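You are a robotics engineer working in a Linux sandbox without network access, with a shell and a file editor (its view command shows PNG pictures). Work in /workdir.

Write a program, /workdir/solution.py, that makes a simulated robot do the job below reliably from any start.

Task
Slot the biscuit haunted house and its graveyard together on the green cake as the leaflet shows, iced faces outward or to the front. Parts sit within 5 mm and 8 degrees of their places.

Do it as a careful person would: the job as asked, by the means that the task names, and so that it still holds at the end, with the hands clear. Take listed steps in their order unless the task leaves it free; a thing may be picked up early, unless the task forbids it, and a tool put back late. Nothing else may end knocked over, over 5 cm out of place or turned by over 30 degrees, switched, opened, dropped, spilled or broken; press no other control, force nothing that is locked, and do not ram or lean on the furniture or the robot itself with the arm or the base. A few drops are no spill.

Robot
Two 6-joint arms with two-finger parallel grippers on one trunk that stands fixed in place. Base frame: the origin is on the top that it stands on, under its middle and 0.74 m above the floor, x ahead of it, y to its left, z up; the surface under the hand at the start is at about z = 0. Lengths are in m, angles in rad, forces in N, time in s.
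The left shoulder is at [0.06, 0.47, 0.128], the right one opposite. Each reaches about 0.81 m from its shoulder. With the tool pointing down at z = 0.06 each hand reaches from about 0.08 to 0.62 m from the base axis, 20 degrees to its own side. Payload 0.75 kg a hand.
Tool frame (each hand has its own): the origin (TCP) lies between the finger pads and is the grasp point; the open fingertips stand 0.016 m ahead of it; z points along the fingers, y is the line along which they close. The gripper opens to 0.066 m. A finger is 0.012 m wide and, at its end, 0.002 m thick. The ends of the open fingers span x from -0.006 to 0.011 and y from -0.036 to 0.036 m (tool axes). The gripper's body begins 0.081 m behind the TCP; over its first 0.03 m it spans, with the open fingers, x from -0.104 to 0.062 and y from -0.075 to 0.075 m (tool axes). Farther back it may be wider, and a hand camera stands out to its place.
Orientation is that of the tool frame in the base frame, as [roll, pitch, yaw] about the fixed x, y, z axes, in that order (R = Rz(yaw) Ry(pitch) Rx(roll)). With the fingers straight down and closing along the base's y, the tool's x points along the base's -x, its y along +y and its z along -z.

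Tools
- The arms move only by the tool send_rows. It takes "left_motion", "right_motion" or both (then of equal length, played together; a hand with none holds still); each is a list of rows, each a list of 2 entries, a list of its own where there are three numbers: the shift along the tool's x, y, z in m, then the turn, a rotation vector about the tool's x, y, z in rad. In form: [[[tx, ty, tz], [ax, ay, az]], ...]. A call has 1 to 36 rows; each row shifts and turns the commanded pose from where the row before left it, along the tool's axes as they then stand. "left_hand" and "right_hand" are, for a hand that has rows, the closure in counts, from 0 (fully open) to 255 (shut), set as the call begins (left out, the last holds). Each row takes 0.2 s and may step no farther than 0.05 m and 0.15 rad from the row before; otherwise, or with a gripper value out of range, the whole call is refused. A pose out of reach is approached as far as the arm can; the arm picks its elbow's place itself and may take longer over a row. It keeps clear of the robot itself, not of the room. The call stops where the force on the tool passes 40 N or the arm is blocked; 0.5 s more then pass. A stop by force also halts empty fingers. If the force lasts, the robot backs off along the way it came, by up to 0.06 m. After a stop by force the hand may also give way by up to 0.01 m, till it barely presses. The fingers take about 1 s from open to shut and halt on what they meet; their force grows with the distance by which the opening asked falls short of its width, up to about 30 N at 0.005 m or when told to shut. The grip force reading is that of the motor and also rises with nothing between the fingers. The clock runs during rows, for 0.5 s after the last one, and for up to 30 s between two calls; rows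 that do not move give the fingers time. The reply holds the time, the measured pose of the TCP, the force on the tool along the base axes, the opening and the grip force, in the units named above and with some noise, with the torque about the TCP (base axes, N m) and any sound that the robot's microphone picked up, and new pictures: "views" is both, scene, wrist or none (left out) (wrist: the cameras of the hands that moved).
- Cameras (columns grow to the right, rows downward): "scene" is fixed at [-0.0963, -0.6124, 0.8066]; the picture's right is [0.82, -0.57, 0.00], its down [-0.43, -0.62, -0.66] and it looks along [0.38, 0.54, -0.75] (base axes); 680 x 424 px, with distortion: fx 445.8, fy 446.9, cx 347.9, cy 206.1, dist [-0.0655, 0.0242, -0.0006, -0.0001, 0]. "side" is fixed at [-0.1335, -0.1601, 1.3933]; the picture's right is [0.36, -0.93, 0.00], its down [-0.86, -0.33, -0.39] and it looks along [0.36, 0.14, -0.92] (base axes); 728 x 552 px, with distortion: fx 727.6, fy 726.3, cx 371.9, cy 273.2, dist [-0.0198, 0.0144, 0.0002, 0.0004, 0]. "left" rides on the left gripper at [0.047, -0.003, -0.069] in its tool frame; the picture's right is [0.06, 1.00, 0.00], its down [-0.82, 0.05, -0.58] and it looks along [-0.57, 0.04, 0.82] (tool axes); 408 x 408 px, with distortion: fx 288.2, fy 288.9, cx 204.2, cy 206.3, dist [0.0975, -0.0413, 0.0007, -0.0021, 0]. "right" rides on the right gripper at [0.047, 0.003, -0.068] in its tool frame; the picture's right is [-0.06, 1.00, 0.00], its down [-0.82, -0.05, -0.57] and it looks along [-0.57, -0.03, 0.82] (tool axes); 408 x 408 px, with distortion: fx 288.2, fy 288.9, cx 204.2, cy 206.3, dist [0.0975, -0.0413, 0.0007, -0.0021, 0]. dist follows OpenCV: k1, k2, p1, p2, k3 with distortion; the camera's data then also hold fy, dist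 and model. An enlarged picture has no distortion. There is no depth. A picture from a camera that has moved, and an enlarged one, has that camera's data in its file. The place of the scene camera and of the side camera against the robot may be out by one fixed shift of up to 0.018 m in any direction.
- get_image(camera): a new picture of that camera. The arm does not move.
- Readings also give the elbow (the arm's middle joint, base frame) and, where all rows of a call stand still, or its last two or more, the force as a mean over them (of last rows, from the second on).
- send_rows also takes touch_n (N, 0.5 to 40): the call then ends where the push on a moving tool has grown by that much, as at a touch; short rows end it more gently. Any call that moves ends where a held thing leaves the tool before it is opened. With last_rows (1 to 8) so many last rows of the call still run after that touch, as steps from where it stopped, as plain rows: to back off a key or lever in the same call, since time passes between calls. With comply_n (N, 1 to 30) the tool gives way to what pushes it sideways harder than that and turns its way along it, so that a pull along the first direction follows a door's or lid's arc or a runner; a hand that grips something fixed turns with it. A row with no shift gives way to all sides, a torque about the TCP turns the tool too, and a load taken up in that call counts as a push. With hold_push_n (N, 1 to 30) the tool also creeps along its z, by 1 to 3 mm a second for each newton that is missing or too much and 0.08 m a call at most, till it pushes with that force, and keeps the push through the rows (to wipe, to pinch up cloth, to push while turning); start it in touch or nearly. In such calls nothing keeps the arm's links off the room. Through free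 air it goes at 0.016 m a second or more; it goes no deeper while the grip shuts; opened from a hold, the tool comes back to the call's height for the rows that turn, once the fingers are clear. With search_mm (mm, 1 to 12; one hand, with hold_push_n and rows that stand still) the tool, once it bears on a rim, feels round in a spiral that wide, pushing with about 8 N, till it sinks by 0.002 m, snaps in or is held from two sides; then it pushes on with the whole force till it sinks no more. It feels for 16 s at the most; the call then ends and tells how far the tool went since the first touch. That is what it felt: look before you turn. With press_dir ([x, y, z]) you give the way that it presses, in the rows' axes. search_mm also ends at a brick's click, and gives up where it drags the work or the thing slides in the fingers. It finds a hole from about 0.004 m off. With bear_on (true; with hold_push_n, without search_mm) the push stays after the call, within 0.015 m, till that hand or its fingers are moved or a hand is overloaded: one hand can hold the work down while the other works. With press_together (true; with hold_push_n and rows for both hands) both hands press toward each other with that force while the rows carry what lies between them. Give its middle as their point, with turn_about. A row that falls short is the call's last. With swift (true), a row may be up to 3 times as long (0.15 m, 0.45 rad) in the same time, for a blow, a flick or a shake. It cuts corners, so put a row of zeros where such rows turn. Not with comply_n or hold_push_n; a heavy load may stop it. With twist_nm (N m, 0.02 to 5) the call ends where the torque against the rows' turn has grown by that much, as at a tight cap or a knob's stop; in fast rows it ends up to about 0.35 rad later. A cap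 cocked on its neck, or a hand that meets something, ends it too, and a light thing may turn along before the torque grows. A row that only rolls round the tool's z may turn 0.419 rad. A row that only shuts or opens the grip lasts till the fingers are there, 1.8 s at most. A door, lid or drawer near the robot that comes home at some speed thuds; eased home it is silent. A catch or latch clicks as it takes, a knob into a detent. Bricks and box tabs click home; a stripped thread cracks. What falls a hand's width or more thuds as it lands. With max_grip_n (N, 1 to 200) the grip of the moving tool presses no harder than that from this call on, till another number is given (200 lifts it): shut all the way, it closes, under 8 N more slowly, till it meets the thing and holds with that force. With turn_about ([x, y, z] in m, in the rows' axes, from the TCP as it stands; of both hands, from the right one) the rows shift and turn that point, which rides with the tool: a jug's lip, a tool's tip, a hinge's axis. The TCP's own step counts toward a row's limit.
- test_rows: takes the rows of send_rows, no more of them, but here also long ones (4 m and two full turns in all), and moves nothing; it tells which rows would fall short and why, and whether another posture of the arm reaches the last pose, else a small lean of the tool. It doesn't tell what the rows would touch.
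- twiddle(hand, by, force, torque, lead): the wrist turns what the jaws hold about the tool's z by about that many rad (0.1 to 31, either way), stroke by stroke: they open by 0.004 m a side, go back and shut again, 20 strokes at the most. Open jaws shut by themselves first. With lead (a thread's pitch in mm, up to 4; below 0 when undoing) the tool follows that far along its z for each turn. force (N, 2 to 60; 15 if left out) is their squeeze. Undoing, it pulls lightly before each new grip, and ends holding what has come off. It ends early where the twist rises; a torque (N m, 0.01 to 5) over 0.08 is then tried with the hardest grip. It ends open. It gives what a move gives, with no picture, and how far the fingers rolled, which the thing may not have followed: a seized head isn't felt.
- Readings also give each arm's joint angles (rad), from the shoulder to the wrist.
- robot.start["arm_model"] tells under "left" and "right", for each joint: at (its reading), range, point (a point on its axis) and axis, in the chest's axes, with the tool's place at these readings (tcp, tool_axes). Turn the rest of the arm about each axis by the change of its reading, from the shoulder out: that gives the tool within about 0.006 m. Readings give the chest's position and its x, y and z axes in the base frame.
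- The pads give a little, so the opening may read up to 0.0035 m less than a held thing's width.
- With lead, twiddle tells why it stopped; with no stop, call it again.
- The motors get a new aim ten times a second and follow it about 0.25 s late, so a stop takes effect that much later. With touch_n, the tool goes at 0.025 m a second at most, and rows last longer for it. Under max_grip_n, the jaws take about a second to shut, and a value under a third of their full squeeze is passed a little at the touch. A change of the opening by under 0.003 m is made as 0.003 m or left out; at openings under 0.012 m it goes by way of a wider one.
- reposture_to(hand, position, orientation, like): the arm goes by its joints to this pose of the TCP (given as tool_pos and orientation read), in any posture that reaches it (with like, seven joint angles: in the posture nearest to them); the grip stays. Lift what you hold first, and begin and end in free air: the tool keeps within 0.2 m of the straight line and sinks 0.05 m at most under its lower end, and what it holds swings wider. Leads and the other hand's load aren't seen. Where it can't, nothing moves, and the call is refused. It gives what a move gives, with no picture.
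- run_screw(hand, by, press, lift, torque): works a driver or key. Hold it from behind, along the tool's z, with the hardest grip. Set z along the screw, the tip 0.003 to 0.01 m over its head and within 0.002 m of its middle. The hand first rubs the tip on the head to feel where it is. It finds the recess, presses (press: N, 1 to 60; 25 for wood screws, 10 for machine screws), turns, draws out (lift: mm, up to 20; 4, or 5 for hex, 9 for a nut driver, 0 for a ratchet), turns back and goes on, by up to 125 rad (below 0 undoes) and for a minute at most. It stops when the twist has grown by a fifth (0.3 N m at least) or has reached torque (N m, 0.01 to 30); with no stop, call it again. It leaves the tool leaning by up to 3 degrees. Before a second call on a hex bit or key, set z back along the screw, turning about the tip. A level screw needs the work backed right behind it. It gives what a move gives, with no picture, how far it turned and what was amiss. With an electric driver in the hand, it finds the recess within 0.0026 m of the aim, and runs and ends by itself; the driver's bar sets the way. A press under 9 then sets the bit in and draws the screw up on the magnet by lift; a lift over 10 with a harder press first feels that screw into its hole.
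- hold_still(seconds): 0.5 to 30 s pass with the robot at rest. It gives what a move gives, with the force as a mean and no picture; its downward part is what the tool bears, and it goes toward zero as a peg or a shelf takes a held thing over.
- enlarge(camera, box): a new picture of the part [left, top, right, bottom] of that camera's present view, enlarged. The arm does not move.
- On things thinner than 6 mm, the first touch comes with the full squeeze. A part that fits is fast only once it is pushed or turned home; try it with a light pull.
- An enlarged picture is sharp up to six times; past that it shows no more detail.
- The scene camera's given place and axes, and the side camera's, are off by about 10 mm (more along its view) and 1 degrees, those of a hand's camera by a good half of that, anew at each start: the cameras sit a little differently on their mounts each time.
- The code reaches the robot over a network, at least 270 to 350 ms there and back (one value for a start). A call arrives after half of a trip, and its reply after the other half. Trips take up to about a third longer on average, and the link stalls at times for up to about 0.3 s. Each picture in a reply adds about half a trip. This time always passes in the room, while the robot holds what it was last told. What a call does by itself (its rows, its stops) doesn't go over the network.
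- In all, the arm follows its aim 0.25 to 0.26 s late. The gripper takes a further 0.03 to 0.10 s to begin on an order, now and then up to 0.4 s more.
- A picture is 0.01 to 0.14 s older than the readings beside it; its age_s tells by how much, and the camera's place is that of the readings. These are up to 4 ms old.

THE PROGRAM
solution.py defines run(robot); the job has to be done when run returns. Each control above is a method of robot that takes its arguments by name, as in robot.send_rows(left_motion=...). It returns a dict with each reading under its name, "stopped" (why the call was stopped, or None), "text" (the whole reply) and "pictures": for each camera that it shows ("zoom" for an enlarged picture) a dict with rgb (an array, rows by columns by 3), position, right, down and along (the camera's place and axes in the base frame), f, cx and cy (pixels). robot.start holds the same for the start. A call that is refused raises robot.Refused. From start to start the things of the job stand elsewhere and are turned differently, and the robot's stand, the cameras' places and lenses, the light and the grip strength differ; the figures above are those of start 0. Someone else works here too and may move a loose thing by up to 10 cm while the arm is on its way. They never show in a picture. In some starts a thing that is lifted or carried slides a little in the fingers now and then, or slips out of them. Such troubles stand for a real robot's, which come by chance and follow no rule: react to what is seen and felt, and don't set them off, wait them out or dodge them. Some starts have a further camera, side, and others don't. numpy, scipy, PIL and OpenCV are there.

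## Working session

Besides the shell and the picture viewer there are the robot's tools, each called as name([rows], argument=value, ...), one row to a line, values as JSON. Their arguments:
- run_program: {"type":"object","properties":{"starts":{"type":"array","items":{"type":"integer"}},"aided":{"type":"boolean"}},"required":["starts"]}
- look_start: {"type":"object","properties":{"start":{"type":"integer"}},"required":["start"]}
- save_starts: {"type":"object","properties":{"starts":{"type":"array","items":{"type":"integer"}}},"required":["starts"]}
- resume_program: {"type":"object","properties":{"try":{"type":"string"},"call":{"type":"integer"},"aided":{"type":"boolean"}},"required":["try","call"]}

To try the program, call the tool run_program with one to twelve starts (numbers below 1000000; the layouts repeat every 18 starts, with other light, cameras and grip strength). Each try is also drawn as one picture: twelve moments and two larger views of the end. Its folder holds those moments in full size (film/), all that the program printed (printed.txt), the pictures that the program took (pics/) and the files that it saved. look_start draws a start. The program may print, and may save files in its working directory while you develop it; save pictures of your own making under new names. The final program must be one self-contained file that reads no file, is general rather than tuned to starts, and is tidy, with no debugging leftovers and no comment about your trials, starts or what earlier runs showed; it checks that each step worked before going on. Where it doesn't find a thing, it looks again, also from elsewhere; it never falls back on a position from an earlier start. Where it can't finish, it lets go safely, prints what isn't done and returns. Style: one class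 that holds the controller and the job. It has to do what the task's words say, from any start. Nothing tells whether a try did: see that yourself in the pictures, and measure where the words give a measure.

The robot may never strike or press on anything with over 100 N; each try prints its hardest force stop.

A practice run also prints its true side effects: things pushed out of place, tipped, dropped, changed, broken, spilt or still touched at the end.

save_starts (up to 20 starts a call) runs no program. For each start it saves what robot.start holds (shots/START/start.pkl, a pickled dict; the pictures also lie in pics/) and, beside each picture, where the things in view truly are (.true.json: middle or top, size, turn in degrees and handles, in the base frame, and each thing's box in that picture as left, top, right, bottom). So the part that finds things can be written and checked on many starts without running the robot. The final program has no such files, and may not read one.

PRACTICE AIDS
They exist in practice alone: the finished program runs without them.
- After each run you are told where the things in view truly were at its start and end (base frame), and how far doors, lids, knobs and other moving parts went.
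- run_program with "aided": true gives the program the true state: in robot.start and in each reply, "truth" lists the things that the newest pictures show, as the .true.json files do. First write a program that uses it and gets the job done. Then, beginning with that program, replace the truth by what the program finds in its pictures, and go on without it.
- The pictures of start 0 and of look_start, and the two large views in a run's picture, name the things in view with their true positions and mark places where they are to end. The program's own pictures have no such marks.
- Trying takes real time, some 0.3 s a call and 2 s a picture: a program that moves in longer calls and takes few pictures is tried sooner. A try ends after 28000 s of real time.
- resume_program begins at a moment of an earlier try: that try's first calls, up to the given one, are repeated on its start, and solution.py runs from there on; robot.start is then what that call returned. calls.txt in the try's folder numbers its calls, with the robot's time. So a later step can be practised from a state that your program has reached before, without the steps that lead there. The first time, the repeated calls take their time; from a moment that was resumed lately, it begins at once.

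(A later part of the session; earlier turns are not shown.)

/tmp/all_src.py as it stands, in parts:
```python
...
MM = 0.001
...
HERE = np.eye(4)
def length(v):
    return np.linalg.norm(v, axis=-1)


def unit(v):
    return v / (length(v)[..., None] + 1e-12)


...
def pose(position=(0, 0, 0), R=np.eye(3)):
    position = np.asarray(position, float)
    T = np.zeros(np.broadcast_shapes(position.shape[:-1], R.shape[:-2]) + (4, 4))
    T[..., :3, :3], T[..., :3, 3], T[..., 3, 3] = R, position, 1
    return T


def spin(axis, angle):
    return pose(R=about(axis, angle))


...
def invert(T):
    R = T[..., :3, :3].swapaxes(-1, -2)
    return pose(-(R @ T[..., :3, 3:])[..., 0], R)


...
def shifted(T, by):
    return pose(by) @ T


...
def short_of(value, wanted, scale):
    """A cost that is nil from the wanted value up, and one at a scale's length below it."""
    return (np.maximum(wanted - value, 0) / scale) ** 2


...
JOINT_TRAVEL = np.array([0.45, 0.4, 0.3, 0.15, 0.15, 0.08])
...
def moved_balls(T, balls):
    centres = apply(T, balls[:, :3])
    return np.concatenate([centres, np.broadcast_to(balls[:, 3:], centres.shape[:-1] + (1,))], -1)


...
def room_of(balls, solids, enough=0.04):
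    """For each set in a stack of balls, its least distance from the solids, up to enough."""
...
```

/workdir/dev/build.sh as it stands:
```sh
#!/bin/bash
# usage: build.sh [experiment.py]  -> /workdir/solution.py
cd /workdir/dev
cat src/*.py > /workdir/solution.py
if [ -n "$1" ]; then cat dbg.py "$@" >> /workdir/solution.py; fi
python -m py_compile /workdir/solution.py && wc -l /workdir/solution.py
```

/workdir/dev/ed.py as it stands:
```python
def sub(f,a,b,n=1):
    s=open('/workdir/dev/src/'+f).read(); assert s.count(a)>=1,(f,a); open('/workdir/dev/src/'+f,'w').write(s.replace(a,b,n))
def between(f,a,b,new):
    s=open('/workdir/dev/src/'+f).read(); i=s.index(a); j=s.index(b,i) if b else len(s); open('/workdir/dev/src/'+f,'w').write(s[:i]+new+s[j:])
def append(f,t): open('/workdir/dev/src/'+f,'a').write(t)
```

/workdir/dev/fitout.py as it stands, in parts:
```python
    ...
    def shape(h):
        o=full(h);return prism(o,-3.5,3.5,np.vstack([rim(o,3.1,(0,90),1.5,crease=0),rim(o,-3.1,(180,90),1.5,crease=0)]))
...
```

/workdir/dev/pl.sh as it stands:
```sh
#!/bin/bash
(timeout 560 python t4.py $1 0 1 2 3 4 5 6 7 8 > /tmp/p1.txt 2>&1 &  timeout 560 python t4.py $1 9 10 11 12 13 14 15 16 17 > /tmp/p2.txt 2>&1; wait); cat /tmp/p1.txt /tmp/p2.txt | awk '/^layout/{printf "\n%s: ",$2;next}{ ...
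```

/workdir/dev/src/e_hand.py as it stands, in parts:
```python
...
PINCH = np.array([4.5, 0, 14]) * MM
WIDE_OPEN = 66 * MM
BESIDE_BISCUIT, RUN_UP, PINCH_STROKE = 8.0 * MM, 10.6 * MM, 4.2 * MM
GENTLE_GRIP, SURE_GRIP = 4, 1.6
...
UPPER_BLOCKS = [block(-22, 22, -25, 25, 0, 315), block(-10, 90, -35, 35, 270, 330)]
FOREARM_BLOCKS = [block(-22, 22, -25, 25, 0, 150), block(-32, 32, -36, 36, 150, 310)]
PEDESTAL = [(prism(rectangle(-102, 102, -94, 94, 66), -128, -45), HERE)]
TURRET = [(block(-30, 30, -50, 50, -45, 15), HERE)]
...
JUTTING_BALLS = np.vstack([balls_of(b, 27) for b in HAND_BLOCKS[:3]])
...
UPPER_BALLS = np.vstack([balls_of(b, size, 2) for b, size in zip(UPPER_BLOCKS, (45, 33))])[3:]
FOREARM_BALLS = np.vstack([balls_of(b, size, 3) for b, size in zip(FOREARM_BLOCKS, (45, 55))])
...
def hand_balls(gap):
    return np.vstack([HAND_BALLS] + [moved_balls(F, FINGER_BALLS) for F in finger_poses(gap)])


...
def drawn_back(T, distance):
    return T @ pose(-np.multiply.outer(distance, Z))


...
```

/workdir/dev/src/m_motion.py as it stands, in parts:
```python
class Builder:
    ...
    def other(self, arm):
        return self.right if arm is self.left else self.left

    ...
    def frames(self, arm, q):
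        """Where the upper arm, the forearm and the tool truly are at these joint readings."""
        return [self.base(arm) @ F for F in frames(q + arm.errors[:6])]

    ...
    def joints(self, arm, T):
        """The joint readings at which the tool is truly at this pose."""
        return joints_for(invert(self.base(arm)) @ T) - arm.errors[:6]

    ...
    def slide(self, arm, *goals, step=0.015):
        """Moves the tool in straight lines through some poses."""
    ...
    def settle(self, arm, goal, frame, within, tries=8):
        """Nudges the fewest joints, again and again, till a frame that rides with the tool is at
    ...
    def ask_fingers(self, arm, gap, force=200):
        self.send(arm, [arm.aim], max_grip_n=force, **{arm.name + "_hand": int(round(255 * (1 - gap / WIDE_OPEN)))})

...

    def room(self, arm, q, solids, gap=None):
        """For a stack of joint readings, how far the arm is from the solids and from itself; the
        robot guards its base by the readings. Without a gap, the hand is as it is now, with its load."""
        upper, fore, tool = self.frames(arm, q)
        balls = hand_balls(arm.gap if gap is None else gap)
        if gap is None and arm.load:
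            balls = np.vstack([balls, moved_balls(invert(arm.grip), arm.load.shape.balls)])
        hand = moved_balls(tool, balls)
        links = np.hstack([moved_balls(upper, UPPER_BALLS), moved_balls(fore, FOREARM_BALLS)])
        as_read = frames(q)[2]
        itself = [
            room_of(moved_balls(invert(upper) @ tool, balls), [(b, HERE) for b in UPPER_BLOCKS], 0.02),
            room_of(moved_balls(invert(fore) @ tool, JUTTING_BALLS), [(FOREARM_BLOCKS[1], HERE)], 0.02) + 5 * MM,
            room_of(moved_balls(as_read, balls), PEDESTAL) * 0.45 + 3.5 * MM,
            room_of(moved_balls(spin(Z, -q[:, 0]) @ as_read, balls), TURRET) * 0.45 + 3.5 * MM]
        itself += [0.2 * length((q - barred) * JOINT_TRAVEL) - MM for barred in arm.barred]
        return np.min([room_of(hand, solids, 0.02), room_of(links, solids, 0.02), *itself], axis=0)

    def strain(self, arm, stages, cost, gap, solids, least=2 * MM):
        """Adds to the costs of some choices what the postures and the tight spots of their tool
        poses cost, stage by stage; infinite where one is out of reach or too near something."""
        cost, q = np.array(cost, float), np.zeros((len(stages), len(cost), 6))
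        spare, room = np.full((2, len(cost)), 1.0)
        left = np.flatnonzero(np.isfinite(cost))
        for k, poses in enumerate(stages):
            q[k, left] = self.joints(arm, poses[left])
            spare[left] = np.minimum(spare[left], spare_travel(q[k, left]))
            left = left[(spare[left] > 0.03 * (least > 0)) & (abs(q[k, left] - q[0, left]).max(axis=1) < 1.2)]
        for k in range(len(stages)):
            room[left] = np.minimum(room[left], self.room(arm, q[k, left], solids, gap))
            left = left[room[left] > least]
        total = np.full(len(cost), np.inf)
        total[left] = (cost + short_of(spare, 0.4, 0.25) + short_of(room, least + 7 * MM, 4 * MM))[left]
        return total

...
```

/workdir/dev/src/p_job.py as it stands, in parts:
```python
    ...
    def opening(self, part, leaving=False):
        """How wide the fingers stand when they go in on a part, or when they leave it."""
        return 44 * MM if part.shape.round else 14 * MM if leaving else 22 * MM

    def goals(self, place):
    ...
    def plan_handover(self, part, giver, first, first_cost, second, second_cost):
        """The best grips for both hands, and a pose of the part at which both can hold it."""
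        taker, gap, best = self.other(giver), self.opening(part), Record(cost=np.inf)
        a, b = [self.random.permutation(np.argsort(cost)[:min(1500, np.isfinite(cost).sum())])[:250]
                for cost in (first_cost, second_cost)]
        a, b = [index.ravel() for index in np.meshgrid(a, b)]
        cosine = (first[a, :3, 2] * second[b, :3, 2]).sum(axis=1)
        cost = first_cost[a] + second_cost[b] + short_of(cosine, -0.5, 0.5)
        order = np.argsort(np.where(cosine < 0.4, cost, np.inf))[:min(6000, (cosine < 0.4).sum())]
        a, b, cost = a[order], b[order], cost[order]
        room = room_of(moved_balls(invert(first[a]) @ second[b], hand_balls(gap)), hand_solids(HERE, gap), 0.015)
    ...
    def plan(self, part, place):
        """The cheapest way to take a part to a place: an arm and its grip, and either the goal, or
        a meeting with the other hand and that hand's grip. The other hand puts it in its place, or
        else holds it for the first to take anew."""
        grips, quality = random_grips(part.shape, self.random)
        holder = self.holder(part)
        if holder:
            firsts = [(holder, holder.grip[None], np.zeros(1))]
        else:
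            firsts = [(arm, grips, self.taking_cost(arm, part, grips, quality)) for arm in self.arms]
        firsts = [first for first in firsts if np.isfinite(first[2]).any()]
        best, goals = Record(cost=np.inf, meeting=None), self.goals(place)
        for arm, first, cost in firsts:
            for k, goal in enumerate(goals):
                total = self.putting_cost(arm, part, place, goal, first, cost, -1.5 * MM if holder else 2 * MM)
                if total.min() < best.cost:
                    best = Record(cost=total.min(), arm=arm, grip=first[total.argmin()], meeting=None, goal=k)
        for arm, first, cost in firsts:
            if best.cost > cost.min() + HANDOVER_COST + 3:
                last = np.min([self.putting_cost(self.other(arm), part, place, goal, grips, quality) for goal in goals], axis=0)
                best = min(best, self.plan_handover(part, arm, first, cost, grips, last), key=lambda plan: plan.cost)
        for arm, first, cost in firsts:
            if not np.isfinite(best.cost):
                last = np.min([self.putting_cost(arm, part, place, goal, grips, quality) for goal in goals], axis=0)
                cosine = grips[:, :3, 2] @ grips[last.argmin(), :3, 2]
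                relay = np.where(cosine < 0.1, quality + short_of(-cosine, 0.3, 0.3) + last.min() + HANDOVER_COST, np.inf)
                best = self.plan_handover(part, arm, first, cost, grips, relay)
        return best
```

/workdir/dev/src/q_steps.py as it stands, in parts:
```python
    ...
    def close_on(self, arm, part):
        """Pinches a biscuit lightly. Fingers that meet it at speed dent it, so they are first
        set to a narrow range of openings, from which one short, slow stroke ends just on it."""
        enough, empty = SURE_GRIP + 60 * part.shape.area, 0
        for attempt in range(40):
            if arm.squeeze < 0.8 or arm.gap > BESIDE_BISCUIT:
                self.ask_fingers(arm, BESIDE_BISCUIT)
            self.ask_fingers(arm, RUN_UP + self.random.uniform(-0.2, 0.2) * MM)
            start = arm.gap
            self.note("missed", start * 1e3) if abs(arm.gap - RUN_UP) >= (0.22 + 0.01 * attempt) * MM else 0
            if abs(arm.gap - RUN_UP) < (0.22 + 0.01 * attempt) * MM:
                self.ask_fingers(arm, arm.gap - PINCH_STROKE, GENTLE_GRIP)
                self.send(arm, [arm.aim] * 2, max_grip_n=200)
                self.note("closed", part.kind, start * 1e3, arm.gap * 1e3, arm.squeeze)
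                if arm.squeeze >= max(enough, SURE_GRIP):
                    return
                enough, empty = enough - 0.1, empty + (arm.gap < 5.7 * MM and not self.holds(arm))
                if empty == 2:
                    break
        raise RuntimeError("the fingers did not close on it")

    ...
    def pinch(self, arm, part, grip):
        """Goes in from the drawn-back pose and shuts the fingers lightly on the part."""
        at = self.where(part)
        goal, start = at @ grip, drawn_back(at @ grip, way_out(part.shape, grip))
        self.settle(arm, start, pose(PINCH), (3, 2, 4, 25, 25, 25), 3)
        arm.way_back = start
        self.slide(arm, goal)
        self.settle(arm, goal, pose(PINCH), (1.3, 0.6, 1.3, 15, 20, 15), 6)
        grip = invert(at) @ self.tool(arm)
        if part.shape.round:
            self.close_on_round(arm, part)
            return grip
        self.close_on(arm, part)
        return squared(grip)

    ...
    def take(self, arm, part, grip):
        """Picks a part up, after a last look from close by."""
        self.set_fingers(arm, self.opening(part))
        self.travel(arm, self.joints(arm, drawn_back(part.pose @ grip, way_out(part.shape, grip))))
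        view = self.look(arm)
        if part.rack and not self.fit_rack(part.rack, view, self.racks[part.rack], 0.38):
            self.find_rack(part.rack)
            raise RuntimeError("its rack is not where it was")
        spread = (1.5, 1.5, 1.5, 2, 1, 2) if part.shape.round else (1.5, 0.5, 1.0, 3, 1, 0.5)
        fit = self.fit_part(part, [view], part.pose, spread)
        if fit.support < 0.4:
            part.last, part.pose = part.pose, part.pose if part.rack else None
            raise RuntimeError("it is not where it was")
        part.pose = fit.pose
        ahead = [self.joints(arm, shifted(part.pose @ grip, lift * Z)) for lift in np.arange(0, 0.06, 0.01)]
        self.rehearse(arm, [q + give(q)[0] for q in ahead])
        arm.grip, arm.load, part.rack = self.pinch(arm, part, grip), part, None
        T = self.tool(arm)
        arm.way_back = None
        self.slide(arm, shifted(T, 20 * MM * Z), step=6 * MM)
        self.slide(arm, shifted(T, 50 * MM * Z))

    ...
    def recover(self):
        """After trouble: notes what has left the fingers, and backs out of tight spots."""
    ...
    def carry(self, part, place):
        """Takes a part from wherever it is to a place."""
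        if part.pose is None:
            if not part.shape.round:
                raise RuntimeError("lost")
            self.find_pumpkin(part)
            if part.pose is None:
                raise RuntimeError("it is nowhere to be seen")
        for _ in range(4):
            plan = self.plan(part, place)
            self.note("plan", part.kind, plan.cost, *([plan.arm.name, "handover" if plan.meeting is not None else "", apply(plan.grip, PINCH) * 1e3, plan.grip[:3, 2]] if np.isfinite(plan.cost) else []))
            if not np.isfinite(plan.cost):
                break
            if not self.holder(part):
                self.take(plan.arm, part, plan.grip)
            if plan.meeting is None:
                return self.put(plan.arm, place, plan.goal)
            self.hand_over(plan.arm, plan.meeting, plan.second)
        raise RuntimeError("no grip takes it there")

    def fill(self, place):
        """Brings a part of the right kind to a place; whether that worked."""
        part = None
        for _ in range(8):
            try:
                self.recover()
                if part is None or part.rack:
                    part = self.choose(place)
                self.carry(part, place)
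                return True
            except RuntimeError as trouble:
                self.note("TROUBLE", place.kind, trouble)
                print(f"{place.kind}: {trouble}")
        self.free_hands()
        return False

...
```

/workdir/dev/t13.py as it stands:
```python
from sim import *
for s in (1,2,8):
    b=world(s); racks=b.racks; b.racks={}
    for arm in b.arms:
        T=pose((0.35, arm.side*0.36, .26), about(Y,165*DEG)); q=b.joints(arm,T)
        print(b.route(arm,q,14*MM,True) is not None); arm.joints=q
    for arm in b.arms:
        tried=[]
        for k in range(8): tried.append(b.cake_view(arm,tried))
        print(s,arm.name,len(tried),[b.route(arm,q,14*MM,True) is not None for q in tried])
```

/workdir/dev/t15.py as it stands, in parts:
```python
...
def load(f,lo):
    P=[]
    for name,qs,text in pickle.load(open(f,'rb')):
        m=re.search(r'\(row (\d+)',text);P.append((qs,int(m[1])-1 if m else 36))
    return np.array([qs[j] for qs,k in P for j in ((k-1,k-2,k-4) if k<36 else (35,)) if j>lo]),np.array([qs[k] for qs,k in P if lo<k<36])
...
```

View /workdir/runs/053_start96/strip.png

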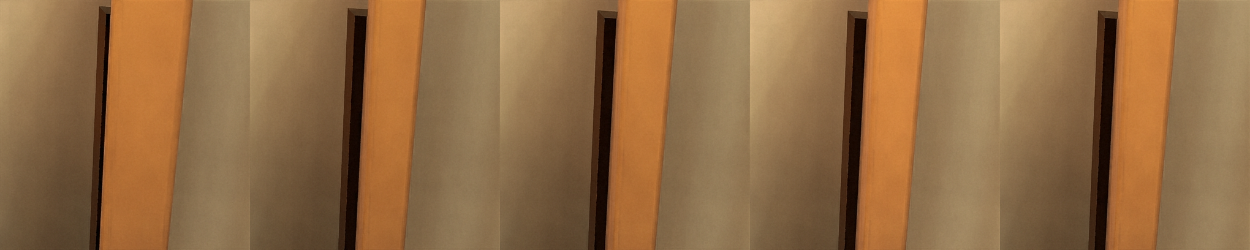

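```bash
cd /workdir/dev && cat > x16.py <<'E'
def run(robot):
    Z2 = [[[0, 0, 0], [0, 0, 0]]] * 2
    def cnt(g): return int(round(255 * (1 - g / 66)))
    def go(g, f=200):
        r = robot.send_rows(left_motion=Z2, right_motion=Z2, left_hand=cnt(g), right_hand=cnt(g), max_grip_n=f); return np.array([r['left_finger_gap'], r['right_finger_gap']]) * 1e3
    def show(tag, v): v = np.sort(np.ravel(v)); return '%s:%s' % (tag, ','.join('%g' % round(x, 1) for x in v[[0, 1, len(v) // 2, -2, -1]]))
    out = []
    for a, b, f in ((22, 8, 200), (13, 8, 200), (22, 10.6, 200), (14.5, 10.6, 200), (14.5, 10.6, 4), (22, 9, 200), (14.5, 9, 4)):
        v, w = [], []
        for k in range(6):
            go(30 if a < 15 else 10); go(a); v.append(go(b, f))
            if b < 10: w.append(go(10.6))
        out.append(show(f'{a}>{b}/{f}', v) + (show(' up', w) if w else ''))
    for b in (8, 9, 10.6):
        v, w = [], []
        for k in range(8): v.append(go(b)); w.append(go(10.6))
        out.append(show(f'loop{b}', v) + show(' up', w))
    print(' | '.join(out))
E
./build.sh x16.py
```

```text
1936 /workdir/solution.py
```

run_program(starts=[96,97,54])

```text
start 96: the program ran to its end; ended at 282 s after 198 calls; force stops 0; side effects: none; picture: runs/054_start96/film.png
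truly, at the start (base frame, m): gingerbread house front middle [0.426, 0.371, 0.078], turned -90.0 degrees; gingerbread side wall middle [0.276, 0.431, 0.047], turned -90.0 degrees; gingerbread side wall middle [0.277, 0.307, 0.047], turned -90.0 degrees; split tree biscuit middle [0.351, 0.43, 0.057], turned -90.0 degrees; pointed tree biscuit middle [0.352, 0.31, 0.055], turned -90.0 degrees; ghost biscuit middle [0.207, 0.277, 0.041], turned -90.0 degrees; gravestone biscuit middle [0.205, 0.465, 0.035], turned -90.0 degrees; gravestone biscuit middle [0.206, 0.403, 0.035], turned -90.0 degrees; gravestone biscuit middle [0.206, 0.341, 0.035], turned -90.0 degrees; plain gingerbread gable middle [0.45, -0.27, 0.078], turned -90.0 degrees; bat biscuit middle [0.285, -0.27, 0.041], turned -90.0 degrees; roof biscuit middle [0.34, -0.27, 0.053], turned -90.0 degrees; roof biscuit middle [0.395, -0.27, 0.053], turned -90.0 degrees; sugar pumpkin middle [0.252, -0.434, 0.023], turned 173.0 degrees; fence biscuit middle [0.23, -0.185, 0.032], turned -90.0 degrees; fence biscuit middle [0.23, -0.278, 0.032], turned -90.0 degrees
truly, at the end (base frame, m): gingerbread house front middle [0.426, 0.371, 0.078], turned -90.0 degrees; gingerbread side wall middle [0.276, 0.431, 0.047], turned -90.0 degrees; gingerbread side wall middle [0.277, 0.307, 0.047], turned -90.0 degrees; split tree biscuit middle [0.351, 0.43, 0.057], turned -90.0 degrees; pointed tree biscuit middle [0.352, 0.31, 0.055], turned -90.0 degrees; ghost biscuit middle [0.207, 0.277, 0.041], turned -90.0 degrees; gravestone biscuit middle [0.205, 0.465, 0.035], turned -90.0 degrees; gravestone biscuit middle [0.206, 0.403, 0.035], turned -90.0 degrees; gravestone biscuit middle [0.206, 0.341, 0.035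], turned -90.0 degrees; plain gingerbread gable middle [0.45, -0.27, 0.078], turned -90.0 degrees; bat biscuit middle [0.285, -0.27, 0.041], turned -90.0 degrees; roof biscuit middle [0.34, -0.27, 0.053], turned -90.0 degrees; roof biscuit middle [0.395, -0.27, 0.053], turned -90.0 degrees; sugar pumpkin middle [0.252, -0.434, 0.023], turned 173.0 degrees; fence biscuit middle [0.23, -0.185, 0.032], turned -90.0 degrees; fence biscuit middle [0.23, -0.278, 0.032], turned -90.0 degrees
22>8/200:7.4,7.4,8.5,8.9,8.9 up:10.4,10.4,10.7,10.7,10.7 | 13>8/200:7,7,8.1,8.5,8.9 up:10.4,10.4,10.4,11.1,11.1 | 22>10.6/200:10.4,10.4,10.7,10.7,10.7 | 14.5>10.6/200:10.4,10.4,10.7,10.7,10.7 | 14.5>10.6/4:10.4,10.4,10.7,10.7,11.1 | 22>9/200:8.1,8.5,9.2,9.6,10 up:9.6,9.6,10.4,10.7,10.7 | 14.5>9/4:9.2,10,10,10.4,10.4 up:10,10,10.4,10.4,10.4 | loop8:7,7.4,8.1,8.9,8.9 up:10.4,10.4,10.7,11.1,11.1 | loop9:8.1,8.1,10,10.4,10.4 up:10,10,10.4,11.1,11.1 | loop10.6:10,10,10.4,10.4,10.4 up:10,10,10.4,10.4,10.4

start 97: the program ran to its end; ended at 299 s after 198 calls; force stops 0; side effects: none; picture: runs/054_start97/film.png
truly, at the start (base frame, m): gingerbread house front middle [0.427, 0.371, 0.078], turned -84.0 degrees; gingerbread side wall middle [0.272, 0.417, 0.047], turned -84.0 degrees; gingerbread side wall middle [0.284, 0.294, 0.047], turned -84.0 degrees; split tree biscuit middle [0.347, 0.423, 0.057], turned -84.0 degrees; pointed tree biscuit middle [0.359, 0.303, 0.055], turned -84.0 degrees; ghost biscuit middle [0.218, 0.257, 0.041], turned -84.0 degrees; gravestone biscuit middle [0.199, 0.444, 0.035], turned -84.0 degrees; gravestone biscuit middle [0.205, 0.382, 0.035], turned -84.0 degrees; gravestone biscuit middle [0.211, 0.321, 0.035], turned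 -84.0 degrees; plain gingerbread gable middle [0.515, -0.356, 0.078], turned -91.0 degrees; bat biscuit middle [0.35, -0.353, 0.041], turned -91.0 degrees; roof biscuit middle [0.405, -0.354, 0.053], turned -91.0 degrees; roof biscuit middle [0.46, -0.355, 0.053], turned -91.0 degrees; sugar pumpkin middle [0.052, -0.099, 0.023], turned 41.0 degrees; fence biscuit middle [0.297, -0.267, 0.032], turned -91.0 degrees; fence biscuit middle [0.295, -0.36, 0.032], turned -91.0 degrees
truly, at the end (base frame, m): gingerbread house front middle [0.427, 0.371, 0.078], turned -84.0 degrees; gingerbread side wall middle [0.272, 0.417, 0.047], turned -84.0 degrees; gingerbread side wall middle [0.284, 0.294, 0.047], turned -84.0 degrees; split tree biscuit middle [0.347, 0.423, 0.057], turned -84.0 degrees; pointed tree biscuit middle [0.359, 0.303, 0.055], turned -84.0 degrees; ghost biscuit middle [0.218, 0.257, 0.041], turned -84.0 degrees; gravestone biscuit middle [0.199, 0.444, 0.035], turned -84.0 degrees; gravestone biscuit middle [0.205, 0.382, 0.035], turned -84.0 degrees; gravestone biscuit middle [0.211, 0.321, 0.035], turned -84.0 degrees; plain gingerbread gable middle [0.515, -0.356, 0.078], turned -91.0 degrees; bat biscuit middle [0.35, -0.353, 0.041], turned -91.0 degrees; roof biscuit middle [0.405, -0.354, 0.053], turned -91.0 degrees; roof biscuit middle [0.46, -0.355, 0.053], turned -91.0 degrees; sugar pumpkin middle [0.052, -0.099, 0.023], turned 41.0 degrees; fence biscuit middle [0.297, -0.267, 0.032], turned -91.0 degrees; fence biscuit middle [0.295, -0.36, 0.032], turned -91.0 degrees
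22>8/200:7,7.3,8.4,8.8,9.1 up:10.1,10.1,10.5,10.9,10.9 | 13>8/200:7,7.3,8,8.4,9.1 up:10.1,10.5,10.9,10.9,11.2 | 22>10.6/200:10.5,10.5,10.9,10.9,10.9 | 14.5>10.6/200:10.5,10.5,10.9,10.9,10.9 | 14.5>10.6/4:10.1,10.1,10.5,10.9,10.9 | 22>9/200:8.4,8.8,9.5,9.8,10.1 up:9.5,9.8,10.5,10.9,11.2 | 14.5>9/4:8.8,9.1,10.1,10.5,13.3 up:10.1,10.1,10.5,10.9,16.1 | loop8:7.3,7.3,8.4,8.8,9.1 up:10.1,10.1,10.9,10.9,10.9 | loop9:8.4,9.1,9.5,9.8,9.8 up:9.5,9.5,9.8,10.5,10.9 | loop10.6:9.5,9.5,9.8,9.8,9.8 up:9.5,9.5,9.8,9.8,9.8

start 54: the program ran to its end; ended at 293 s after 198 calls; force stops 0; side effects: none; picture: runs/054_start54/film.png
truly, at the start (base frame, m): gingerbread house front middle [0.432, 0.345, 0.078], turned -91.0 degrees; gingerbread side wall middle [0.283, 0.41, 0.047], turned -91.0 degrees; gingerbread side wall middle [0.281, 0.286, 0.047], turned -91.0 degrees; split tree biscuit middle [0.358, 0.406, 0.057], turned -91.0 degrees; pointed tree biscuit middle [0.356, 0.286, 0.055], turned -91.0 degrees; ghost biscuit middle [0.21, 0.257, 0.041], turned -91.0 degrees; gravestone biscuit middle [0.214, 0.445, 0.035], turned -91.0 degrees; gravestone biscuit middle [0.213, 0.383, 0.035], turned -91.0 degrees; gravestone biscuit middle [0.212, 0.321, 0.035], turned -91.0 degrees; plain gingerbread gable middle [0.45, -0.32, 0.078], turned -90.0 degrees; bat biscuit middle [0.285, -0.32, 0.041], turned -90.0 degrees; roof biscuit middle [0.34, -0.32, 0.053], turned -90.0 degrees; roof biscuit middle [0.395, -0.32, 0.053], turned -90.0 degrees; sugar pumpkin middle [0.304, -0.503, 0.023], turned -19.0 degrees; fence biscuit middle [0.23, -0.235, 0.032], turned -90.0 degrees; fence biscuit middle [0.23, -0.328, 0.032], turned -90.0 degrees
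truly, at the end (base frame, m): gingerbread house front middle [0.432, 0.345, 0.078], turned -91.0 degrees; gingerbread side wall middle [0.283, 0.41, 0.047], turned -91.0 degrees; gingerbread side wall middle [0.281, 0.286, 0.047], turned -91.0 degrees; split tree biscuit middle [0.358, 0.406, 0.057], turned -91.0 degrees; pointed tree biscuit middle [0.356, 0.286, 0.055], turned -91.0 degrees; ghost biscuit middle [0.21, 0.257, 0.041], turned -91.0 degrees; gravestone biscuit middle [0.214, 0.445, 0.035], turned -91.0 degrees; gravestone biscuit middle [0.213, 0.383, 0.035], turned -91.0 degrees; gravestone biscuit middle [0.212, 0.321, 0.035], turned -91.0 degrees; plain gingerbread gable middle [0.45, -0.32, 0.078], turned -90.0 degrees; bat biscuit middle [0.285, -0.32, 0.041], turned -90.0 degrees; roof biscuit middle [0.34, -0.32, 0.053], turned -90.0 degrees; roof biscuit middle [0.395, -0.32, 0.053], turned -90.0 degrees; sugar pumpkin middle [0.304, -0.503, 0.023], turned -19.0 degrees; fence biscuit middle [0.23, -0.235, 0.032], turned -90.0 degrees; fence biscuit middle [0.23, -0.328, 0.032], turned -90.0 degrees
22>8/200:7,7.2,8.4,8.9,9 up:10,10.2,10.6,10.8,10.9 | 13>8/200:7,7.3,7.9,8.5,8.7 up:10,10.3,10.6,10.9,10.9 | 22>10.6/200:10.3,10.3,10.6,10.6,10.6 | 14.5>10.6/200:10.3,10.3,10.6,10.6,10.6 | 14.5>10.6/4:10.3,10.3,10.6,11.2,11.2 | 22>9/200:8.5,8.9,9.7,10,10 up:9.5,9.7,10,10.9,10.9 | 14.5>9/4:7.9,8.5,10.3,10.3,10.3 up:9.5,9.6,10.3,10.6,10.9 | loop8:7.2,7.2,8.3,8.9,8.9 up:10.2,10.2,10.6,10.9,11.1 | loop9:8.3,8.3,10.2,10.2,10.2 up:10.2,10.2,10.2,10.6,10.8 | loop10.6:10.2,10.2,10.2,10.2,10.2 up:10.2,10.2,10.2,10.2,10.2
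```

```bash
cd /workdir/dev && python - <<'E'
from ed import *
sub('e_hand.py','BESIDE_BISCUIT, RUN_UP, PINCH_STROKE = 8.0 * MM, 10.6 * MM, 4.2 * MM','RUN_UP, PINCH_STROKE = 10.6 * MM, 4.2 * MM')
sub('q_steps.py','''            if arm.squeeze < 0.8 or arm.gap > BESIDE_BISCUIT:
                self.ask_fingers(arm, BESIDE_BISCUIT)
''','''            if abs(arm.gap - RUN_UP) < 3.5 * MM:
                self.ask_fingers(arm, RUN_UP + 5.5 * MM)
''')
sub('q_steps.py','''        arm.way_back = start
        self.slide(arm, goal)
''','''        arm.way_back = start
        if arm.gap < 16 * MM:
            near = drawn_back(start, -10 * MM)
            self.slide(arm, near)
            self.settle(arm, near, pose(PINCH), (2, 0.7, 1.2, 15, 20, 15), 5)
        self.slide(arm, goal)
''')
sub('q_steps.py','''        ahead = [self.joints(arm, shifted(part.pose @ grip, lift * Z)) for lift in np.arange(0, 0.06, 0.01)]
''','''        inward = 2 * MM * unit((arm.shoulder - part.pose[:3, 3]) * (1, 1, 0))
        ahead = [self.joints(arm, shifted(part.pose @ grip, inward + lift * Z)) for lift in np.arange(0, 0.06, 0.01)]
''')
sub('q_steps.py','for _ in range(8):\n            try:\n                self.recover()','for _ in range(14):\n            try:\n                self.recover()')
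sub('q_steps.py','''            plan = self.plan(part, place)
            self.note("plan"''','''            plan = self.best_plan(part, place)
            self.note("plan"''')
append('p_job.py','''
    def best_plan(self, part, place):
        """Plans are drawn at random, so a dear one is drawn again a few times."""
        best = self.plan(part, place)
        for enough in (4, 7, 12, 20):
            if best.cost > enough:
                best = min(best, self.plan(part, place), key=lambda plan: plan.cost)
        return best
''')
sub('p_job.py','''        """How wide the fingers stand when they go in on a part, or when they leave it."""
        return 44 * MM if part.shape.round else 14 * MM if leaving else 22 * MM
''','''        """How wide the fingers stand when they go in on a part, or when they leave it. Next to an
        arm's base there is only room for a narrow opening."""
        if part.shape.round:
            return 44 * MM
        cramped = part.rack and min(length((part.pose[:3, 3] - arm.shoulder)[:2]) for arm in self.arms) < 0.15
        return 14 * MM if leaving else 12.5 * MM if cramped else 22 * MM
''')
sub('p_job.py','taker, gap, best = self.other(giver), self.opening(part), Record(cost=np.inf)','taker, gap, best = self.other(giver), max(self.opening(part), 22 * MM), Record(cost=np.inf)')
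sub('p_job.py','HANDOVER_COST + 3:','HANDOVER_COST + 2:')
sub('m_motion.py','short_of(room, least + 7 * MM, 4 * MM)','short_of(room, least + 7 * MM, 3 * MM)')
between('m_motion.py','    def room(self','    def strain(','''    def base_room(self, arm, q, balls):
        """How far the hand is from the arm's base, which the robot guards by the joints' readings.
        Round a posture that it has declined, the room counts as smaller."""
        postures = np.vstack([q] + arm.barred)
        hand = moved_balls(frames(postures)[2], balls)
        turret = moved_balls(spin(Z, -postures[:, 0]) @ frames(postures)[2], balls)
        room, declined = np.split(np.minimum(room_of(hand, PEDESTAL), room_of(turret, TURRET)), [len(q)])
        likeness = np.exp(-(length((q[:, None] - postures[len(q):]) * JOINT_TRAVEL) / 0.04) ** 2)
        return room - (likeness * (declined + 6 * MM)).max(axis=1, initial=0)

    def room(self, arm, q, solids, gap=None):
        """For a stack of joint readings, how far the arm is from the solids and from itself.
        Without a gap, the hand is as it is now, with its load."""
        upper, fore, tool = self.frames(arm, q)
        balls = hand_balls(arm.gap if gap is None else gap)
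        if gap is None and arm.load:
            balls = np.vstack([balls, moved_balls(invert(arm.grip), arm.load.shape.balls)])
        links = np.hstack([moved_balls(upper, UPPER_BALLS), moved_balls(fore, FOREARM_BALLS)])
        return np.min([
            room_of(moved_balls(tool, balls), solids, 0.02), room_of(links, solids, 0.02),
            room_of(moved_balls(invert(upper) @ tool, balls), [(b, HERE) for b in UPPER_BLOCKS], 0.02),
            room_of(moved_balls(invert(fore) @ tool, JUTTING_BALLS), [(FOREARM_BLOCKS[1], HERE)], 0.02) + 5 * MM,
            0.45 * self.base_room(arm, q, balls) + 4 * MM], axis=0)

''')
E
./build.sh x5.py; python t13.py | grep -c "True, True"; ./pl.sh all
```

```text
1946 /workdir/solution.py
6

0: plai:r0 hous:l0 side:l0 side:l4 bat :r3 roof:r2 roof:r1 spli:l10H poin:l7H grav:l9H grav:l1 grav:l1 pump:r2 ghos:l3 fenc:l3 fenc:r1 
1: plai:r0 hous:l0 side:l0 side:l0 bat :r8H roof:r9H roof:r3 spli:l2 poin:l2 grav:l0 grav:l0 grav:l0 pump:r2 ghos:l6 fenc:l4 fenc:r1 
2: plai:l0 hous:l0 side:l0 side:l0 bat :l0 roof:r9H roof:l1 spli:l1 poin:l2 grav:l0 grav:l0 grav:l0 pump:r3 ghos:l9 fenc:l2 fenc:r2 
3: plai:r0 hous:l0 side:l0 side:l0 bat :r3 roof:r9H roof:r1 spli:l3 poin:l3 grav:l0 grav:l2 grav:l1 pump:r2 ghos:l10 fenc:l3 fenc:r1 
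4: plai:r0 hous:l0 side:l0 side:l0 bat :l4 roof:r9H roof:r3 spli:l2 poin:l2 grav:l0 grav:l0 grav:l0 pump:r2 ghos:l4 fenc:l2 fenc:r1 
5: plai:r0 hous:l0 side:l0 side:l0 bat :r4 roof:r9H roof:r1 spli:l9 poin:l4 grav:l1 grav:l0 grav:l0 pump:r2 ghos:l3 fenc:l3 fenc:r1 
6: plai:r0 hous:l0 side:l0 side:l0 bat :l4 roof:r9H roof:r4 spli:l2 poin:l1 grav:l0 grav:l0 grav:l0 pump:r3 ghos:l6 fenc:l2 fenc:r1 
7: plai:r0 hous:l0 side:l0 side:l0 bat :r4 roof:r9H roof:r1 spli:l4 poin:l3 grav:l1 grav:l0 grav:l0 pump:r3 ghos:l5 fenc:r9H fenc:r1 
8: plai:l0 hous:l0 side:l0 side:l0 bat :l1 roof:r9H roof:l0 spli:l1 poin:l2 grav:l0 grav:l0 grav:l0 pump:r9H ghos:l6 fenc:l2 fenc:r2 
9: plai:r0 hous:l0 side:l0 side:l3 bat :r5 roof:r3 roof:r1 spli:l8H poin:l7H grav:l9H grav:l0 grav:l0 pump:r2 ghos:l5 fenc:r10H fenc:r1 
10: plai:r0 hous:l0 side:l0 side:l0 bat :r2 roof:r2 roof:r1 spli:l12H poin:l7H grav:l1 grav:l0 grav:l1 pump:r2 ghos:l4 fenc:r10H fenc:r1 
11: plai:r0 hous:l0 side:l0 side:l0 bat :l3 roof:r9H roof:r6 spli:l2 poin:l2 grav:l0 grav:l0 grav:l0 pump:r3 ghos:l5 fenc:l2 fenc:r1 
12: plai:r0 hous:l0 side:l0 side:l0 bat :r8H roof:r8H roof:r2 spli:l4 poin:l2 grav:l0 grav:l1 grav:l0 pump:r3 ghos:l6 fenc:l3 fenc:r1 
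13: plai:l1 hous:l0 side:l0 side:l0 bat :l0 roof:r9H roof:l1 spli:l1 poin:l2 grav:l0 grav:l0 grav:l0 pump:r3 ghos:l6 fenc:l2 fenc:r2 
14: plai:r0 hous:l0 side:l0 side:l0 bat :l2 roof:r9H roof:l2 spli:l1 poin:l2 grav:l0 grav:l0 grav:l0 pump:r3 ghos:l6 fenc:l2 fenc:r1 
15: plai:r6H hous:l0 side:l0 side:l0 bat :l3 roof:r10H roof:l1 spli:l1 poin:l2 grav:l3 grav:l0 grav:l3 pump:l3 ghos:l13H fenc:l1 fenc:r2 
16: plai:l1 hous:l0 side:l0 side:l0 bat :l0 roof:r9H roof:l0 spli:l1 poin:l2 grav:l0 grav:l0 grav:l0 pump:r17H ghos:l6 fenc:l2 fenc:r2 
17: plai:r0 hous:l0 side:l0 side:l0 bat :r3 roof:r9H roof:r1 spli:l2 poin:l3 grav:l0 grav:l0 grav:l0 pump:r3 ghos:l3 fenc:r11H fenc:r1 
```

```bash
cd /workdir/dev; ls; wc -l src/*; cat build.sh; ls runs ../runs 2>/dev/null | tail -20
```

```text
ba.py
bound.npz
bound2.npz
build.sh
c1.pkl
c1.py
c10.py
c11.py
c12.py
c2.py
c3.py
c4.py
c5.py
c6.py
c7.py
c8.py
c9.py
cakefit.py
cakeviews.pkl
cakex.npy
calib.py
cals
cv2.pkl
dbg.py
ed.py
ef.py
errs.npy
fitout.py
fitx.npy
fixed.pkl
fric.py
kin.py
kin2.py
lg.sh
lib.py
mlib.py
pl.sh
probe.pkl
probe2.pkl
show.py
sim.py
sp.py
src
src_old
t1.py
t10.py
t11.py
t12.py
t13.py
t14.py
t15.py
t16.py
t17.py
t18.py
t19.py
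t2.py
t20.py
t21.py
t22.py
t23.py
t24.py
t25.py
t3.py
t4.py
t5.py
t6.py
t7.py
t8.py
t9.py
tr.sh
vt.py
x1.py
x10.py
x11.py
x12.py
x13.py
x14.py
x15.py
x16.py
x2.py
x3.py
x4.py
x5.py
x6.py
x7.py
x8.py
x9.py
x_cal.py
x_util.py
    18 src/0_head.py
   185 src/a_math.py
   127 src/b_shapes.py
   258 src/c_vision.py
   134 src/d_kit.py
    97 src/e_hand.py
   297 src/m_motion.py
   335 src/n_look.py
   113 src/p_job.py
   337 src/q_steps.py
  1901 total
#!/bin/bash
# usage: build.sh [experiment.py]  -> /workdir/solution.py
cd /workdir/dev
cat src/*.py > /workdir/solution.py
if [ -n "$1" ]; then cat dbg.py "$@" >> /workdir/solution.py; fi
python -m py_compile /workdir/solution.py && wc -l /workdir/solution.py
049_start79
049_start80
049_start82
049_start83
049_start85
049_start86
049_start87
049_start89
050_start91
050_start92
050_start94
050_start96
050_start97
050_start98
051_start2
052_start15
053_start96
054_start54
054_start96
054_start97
```

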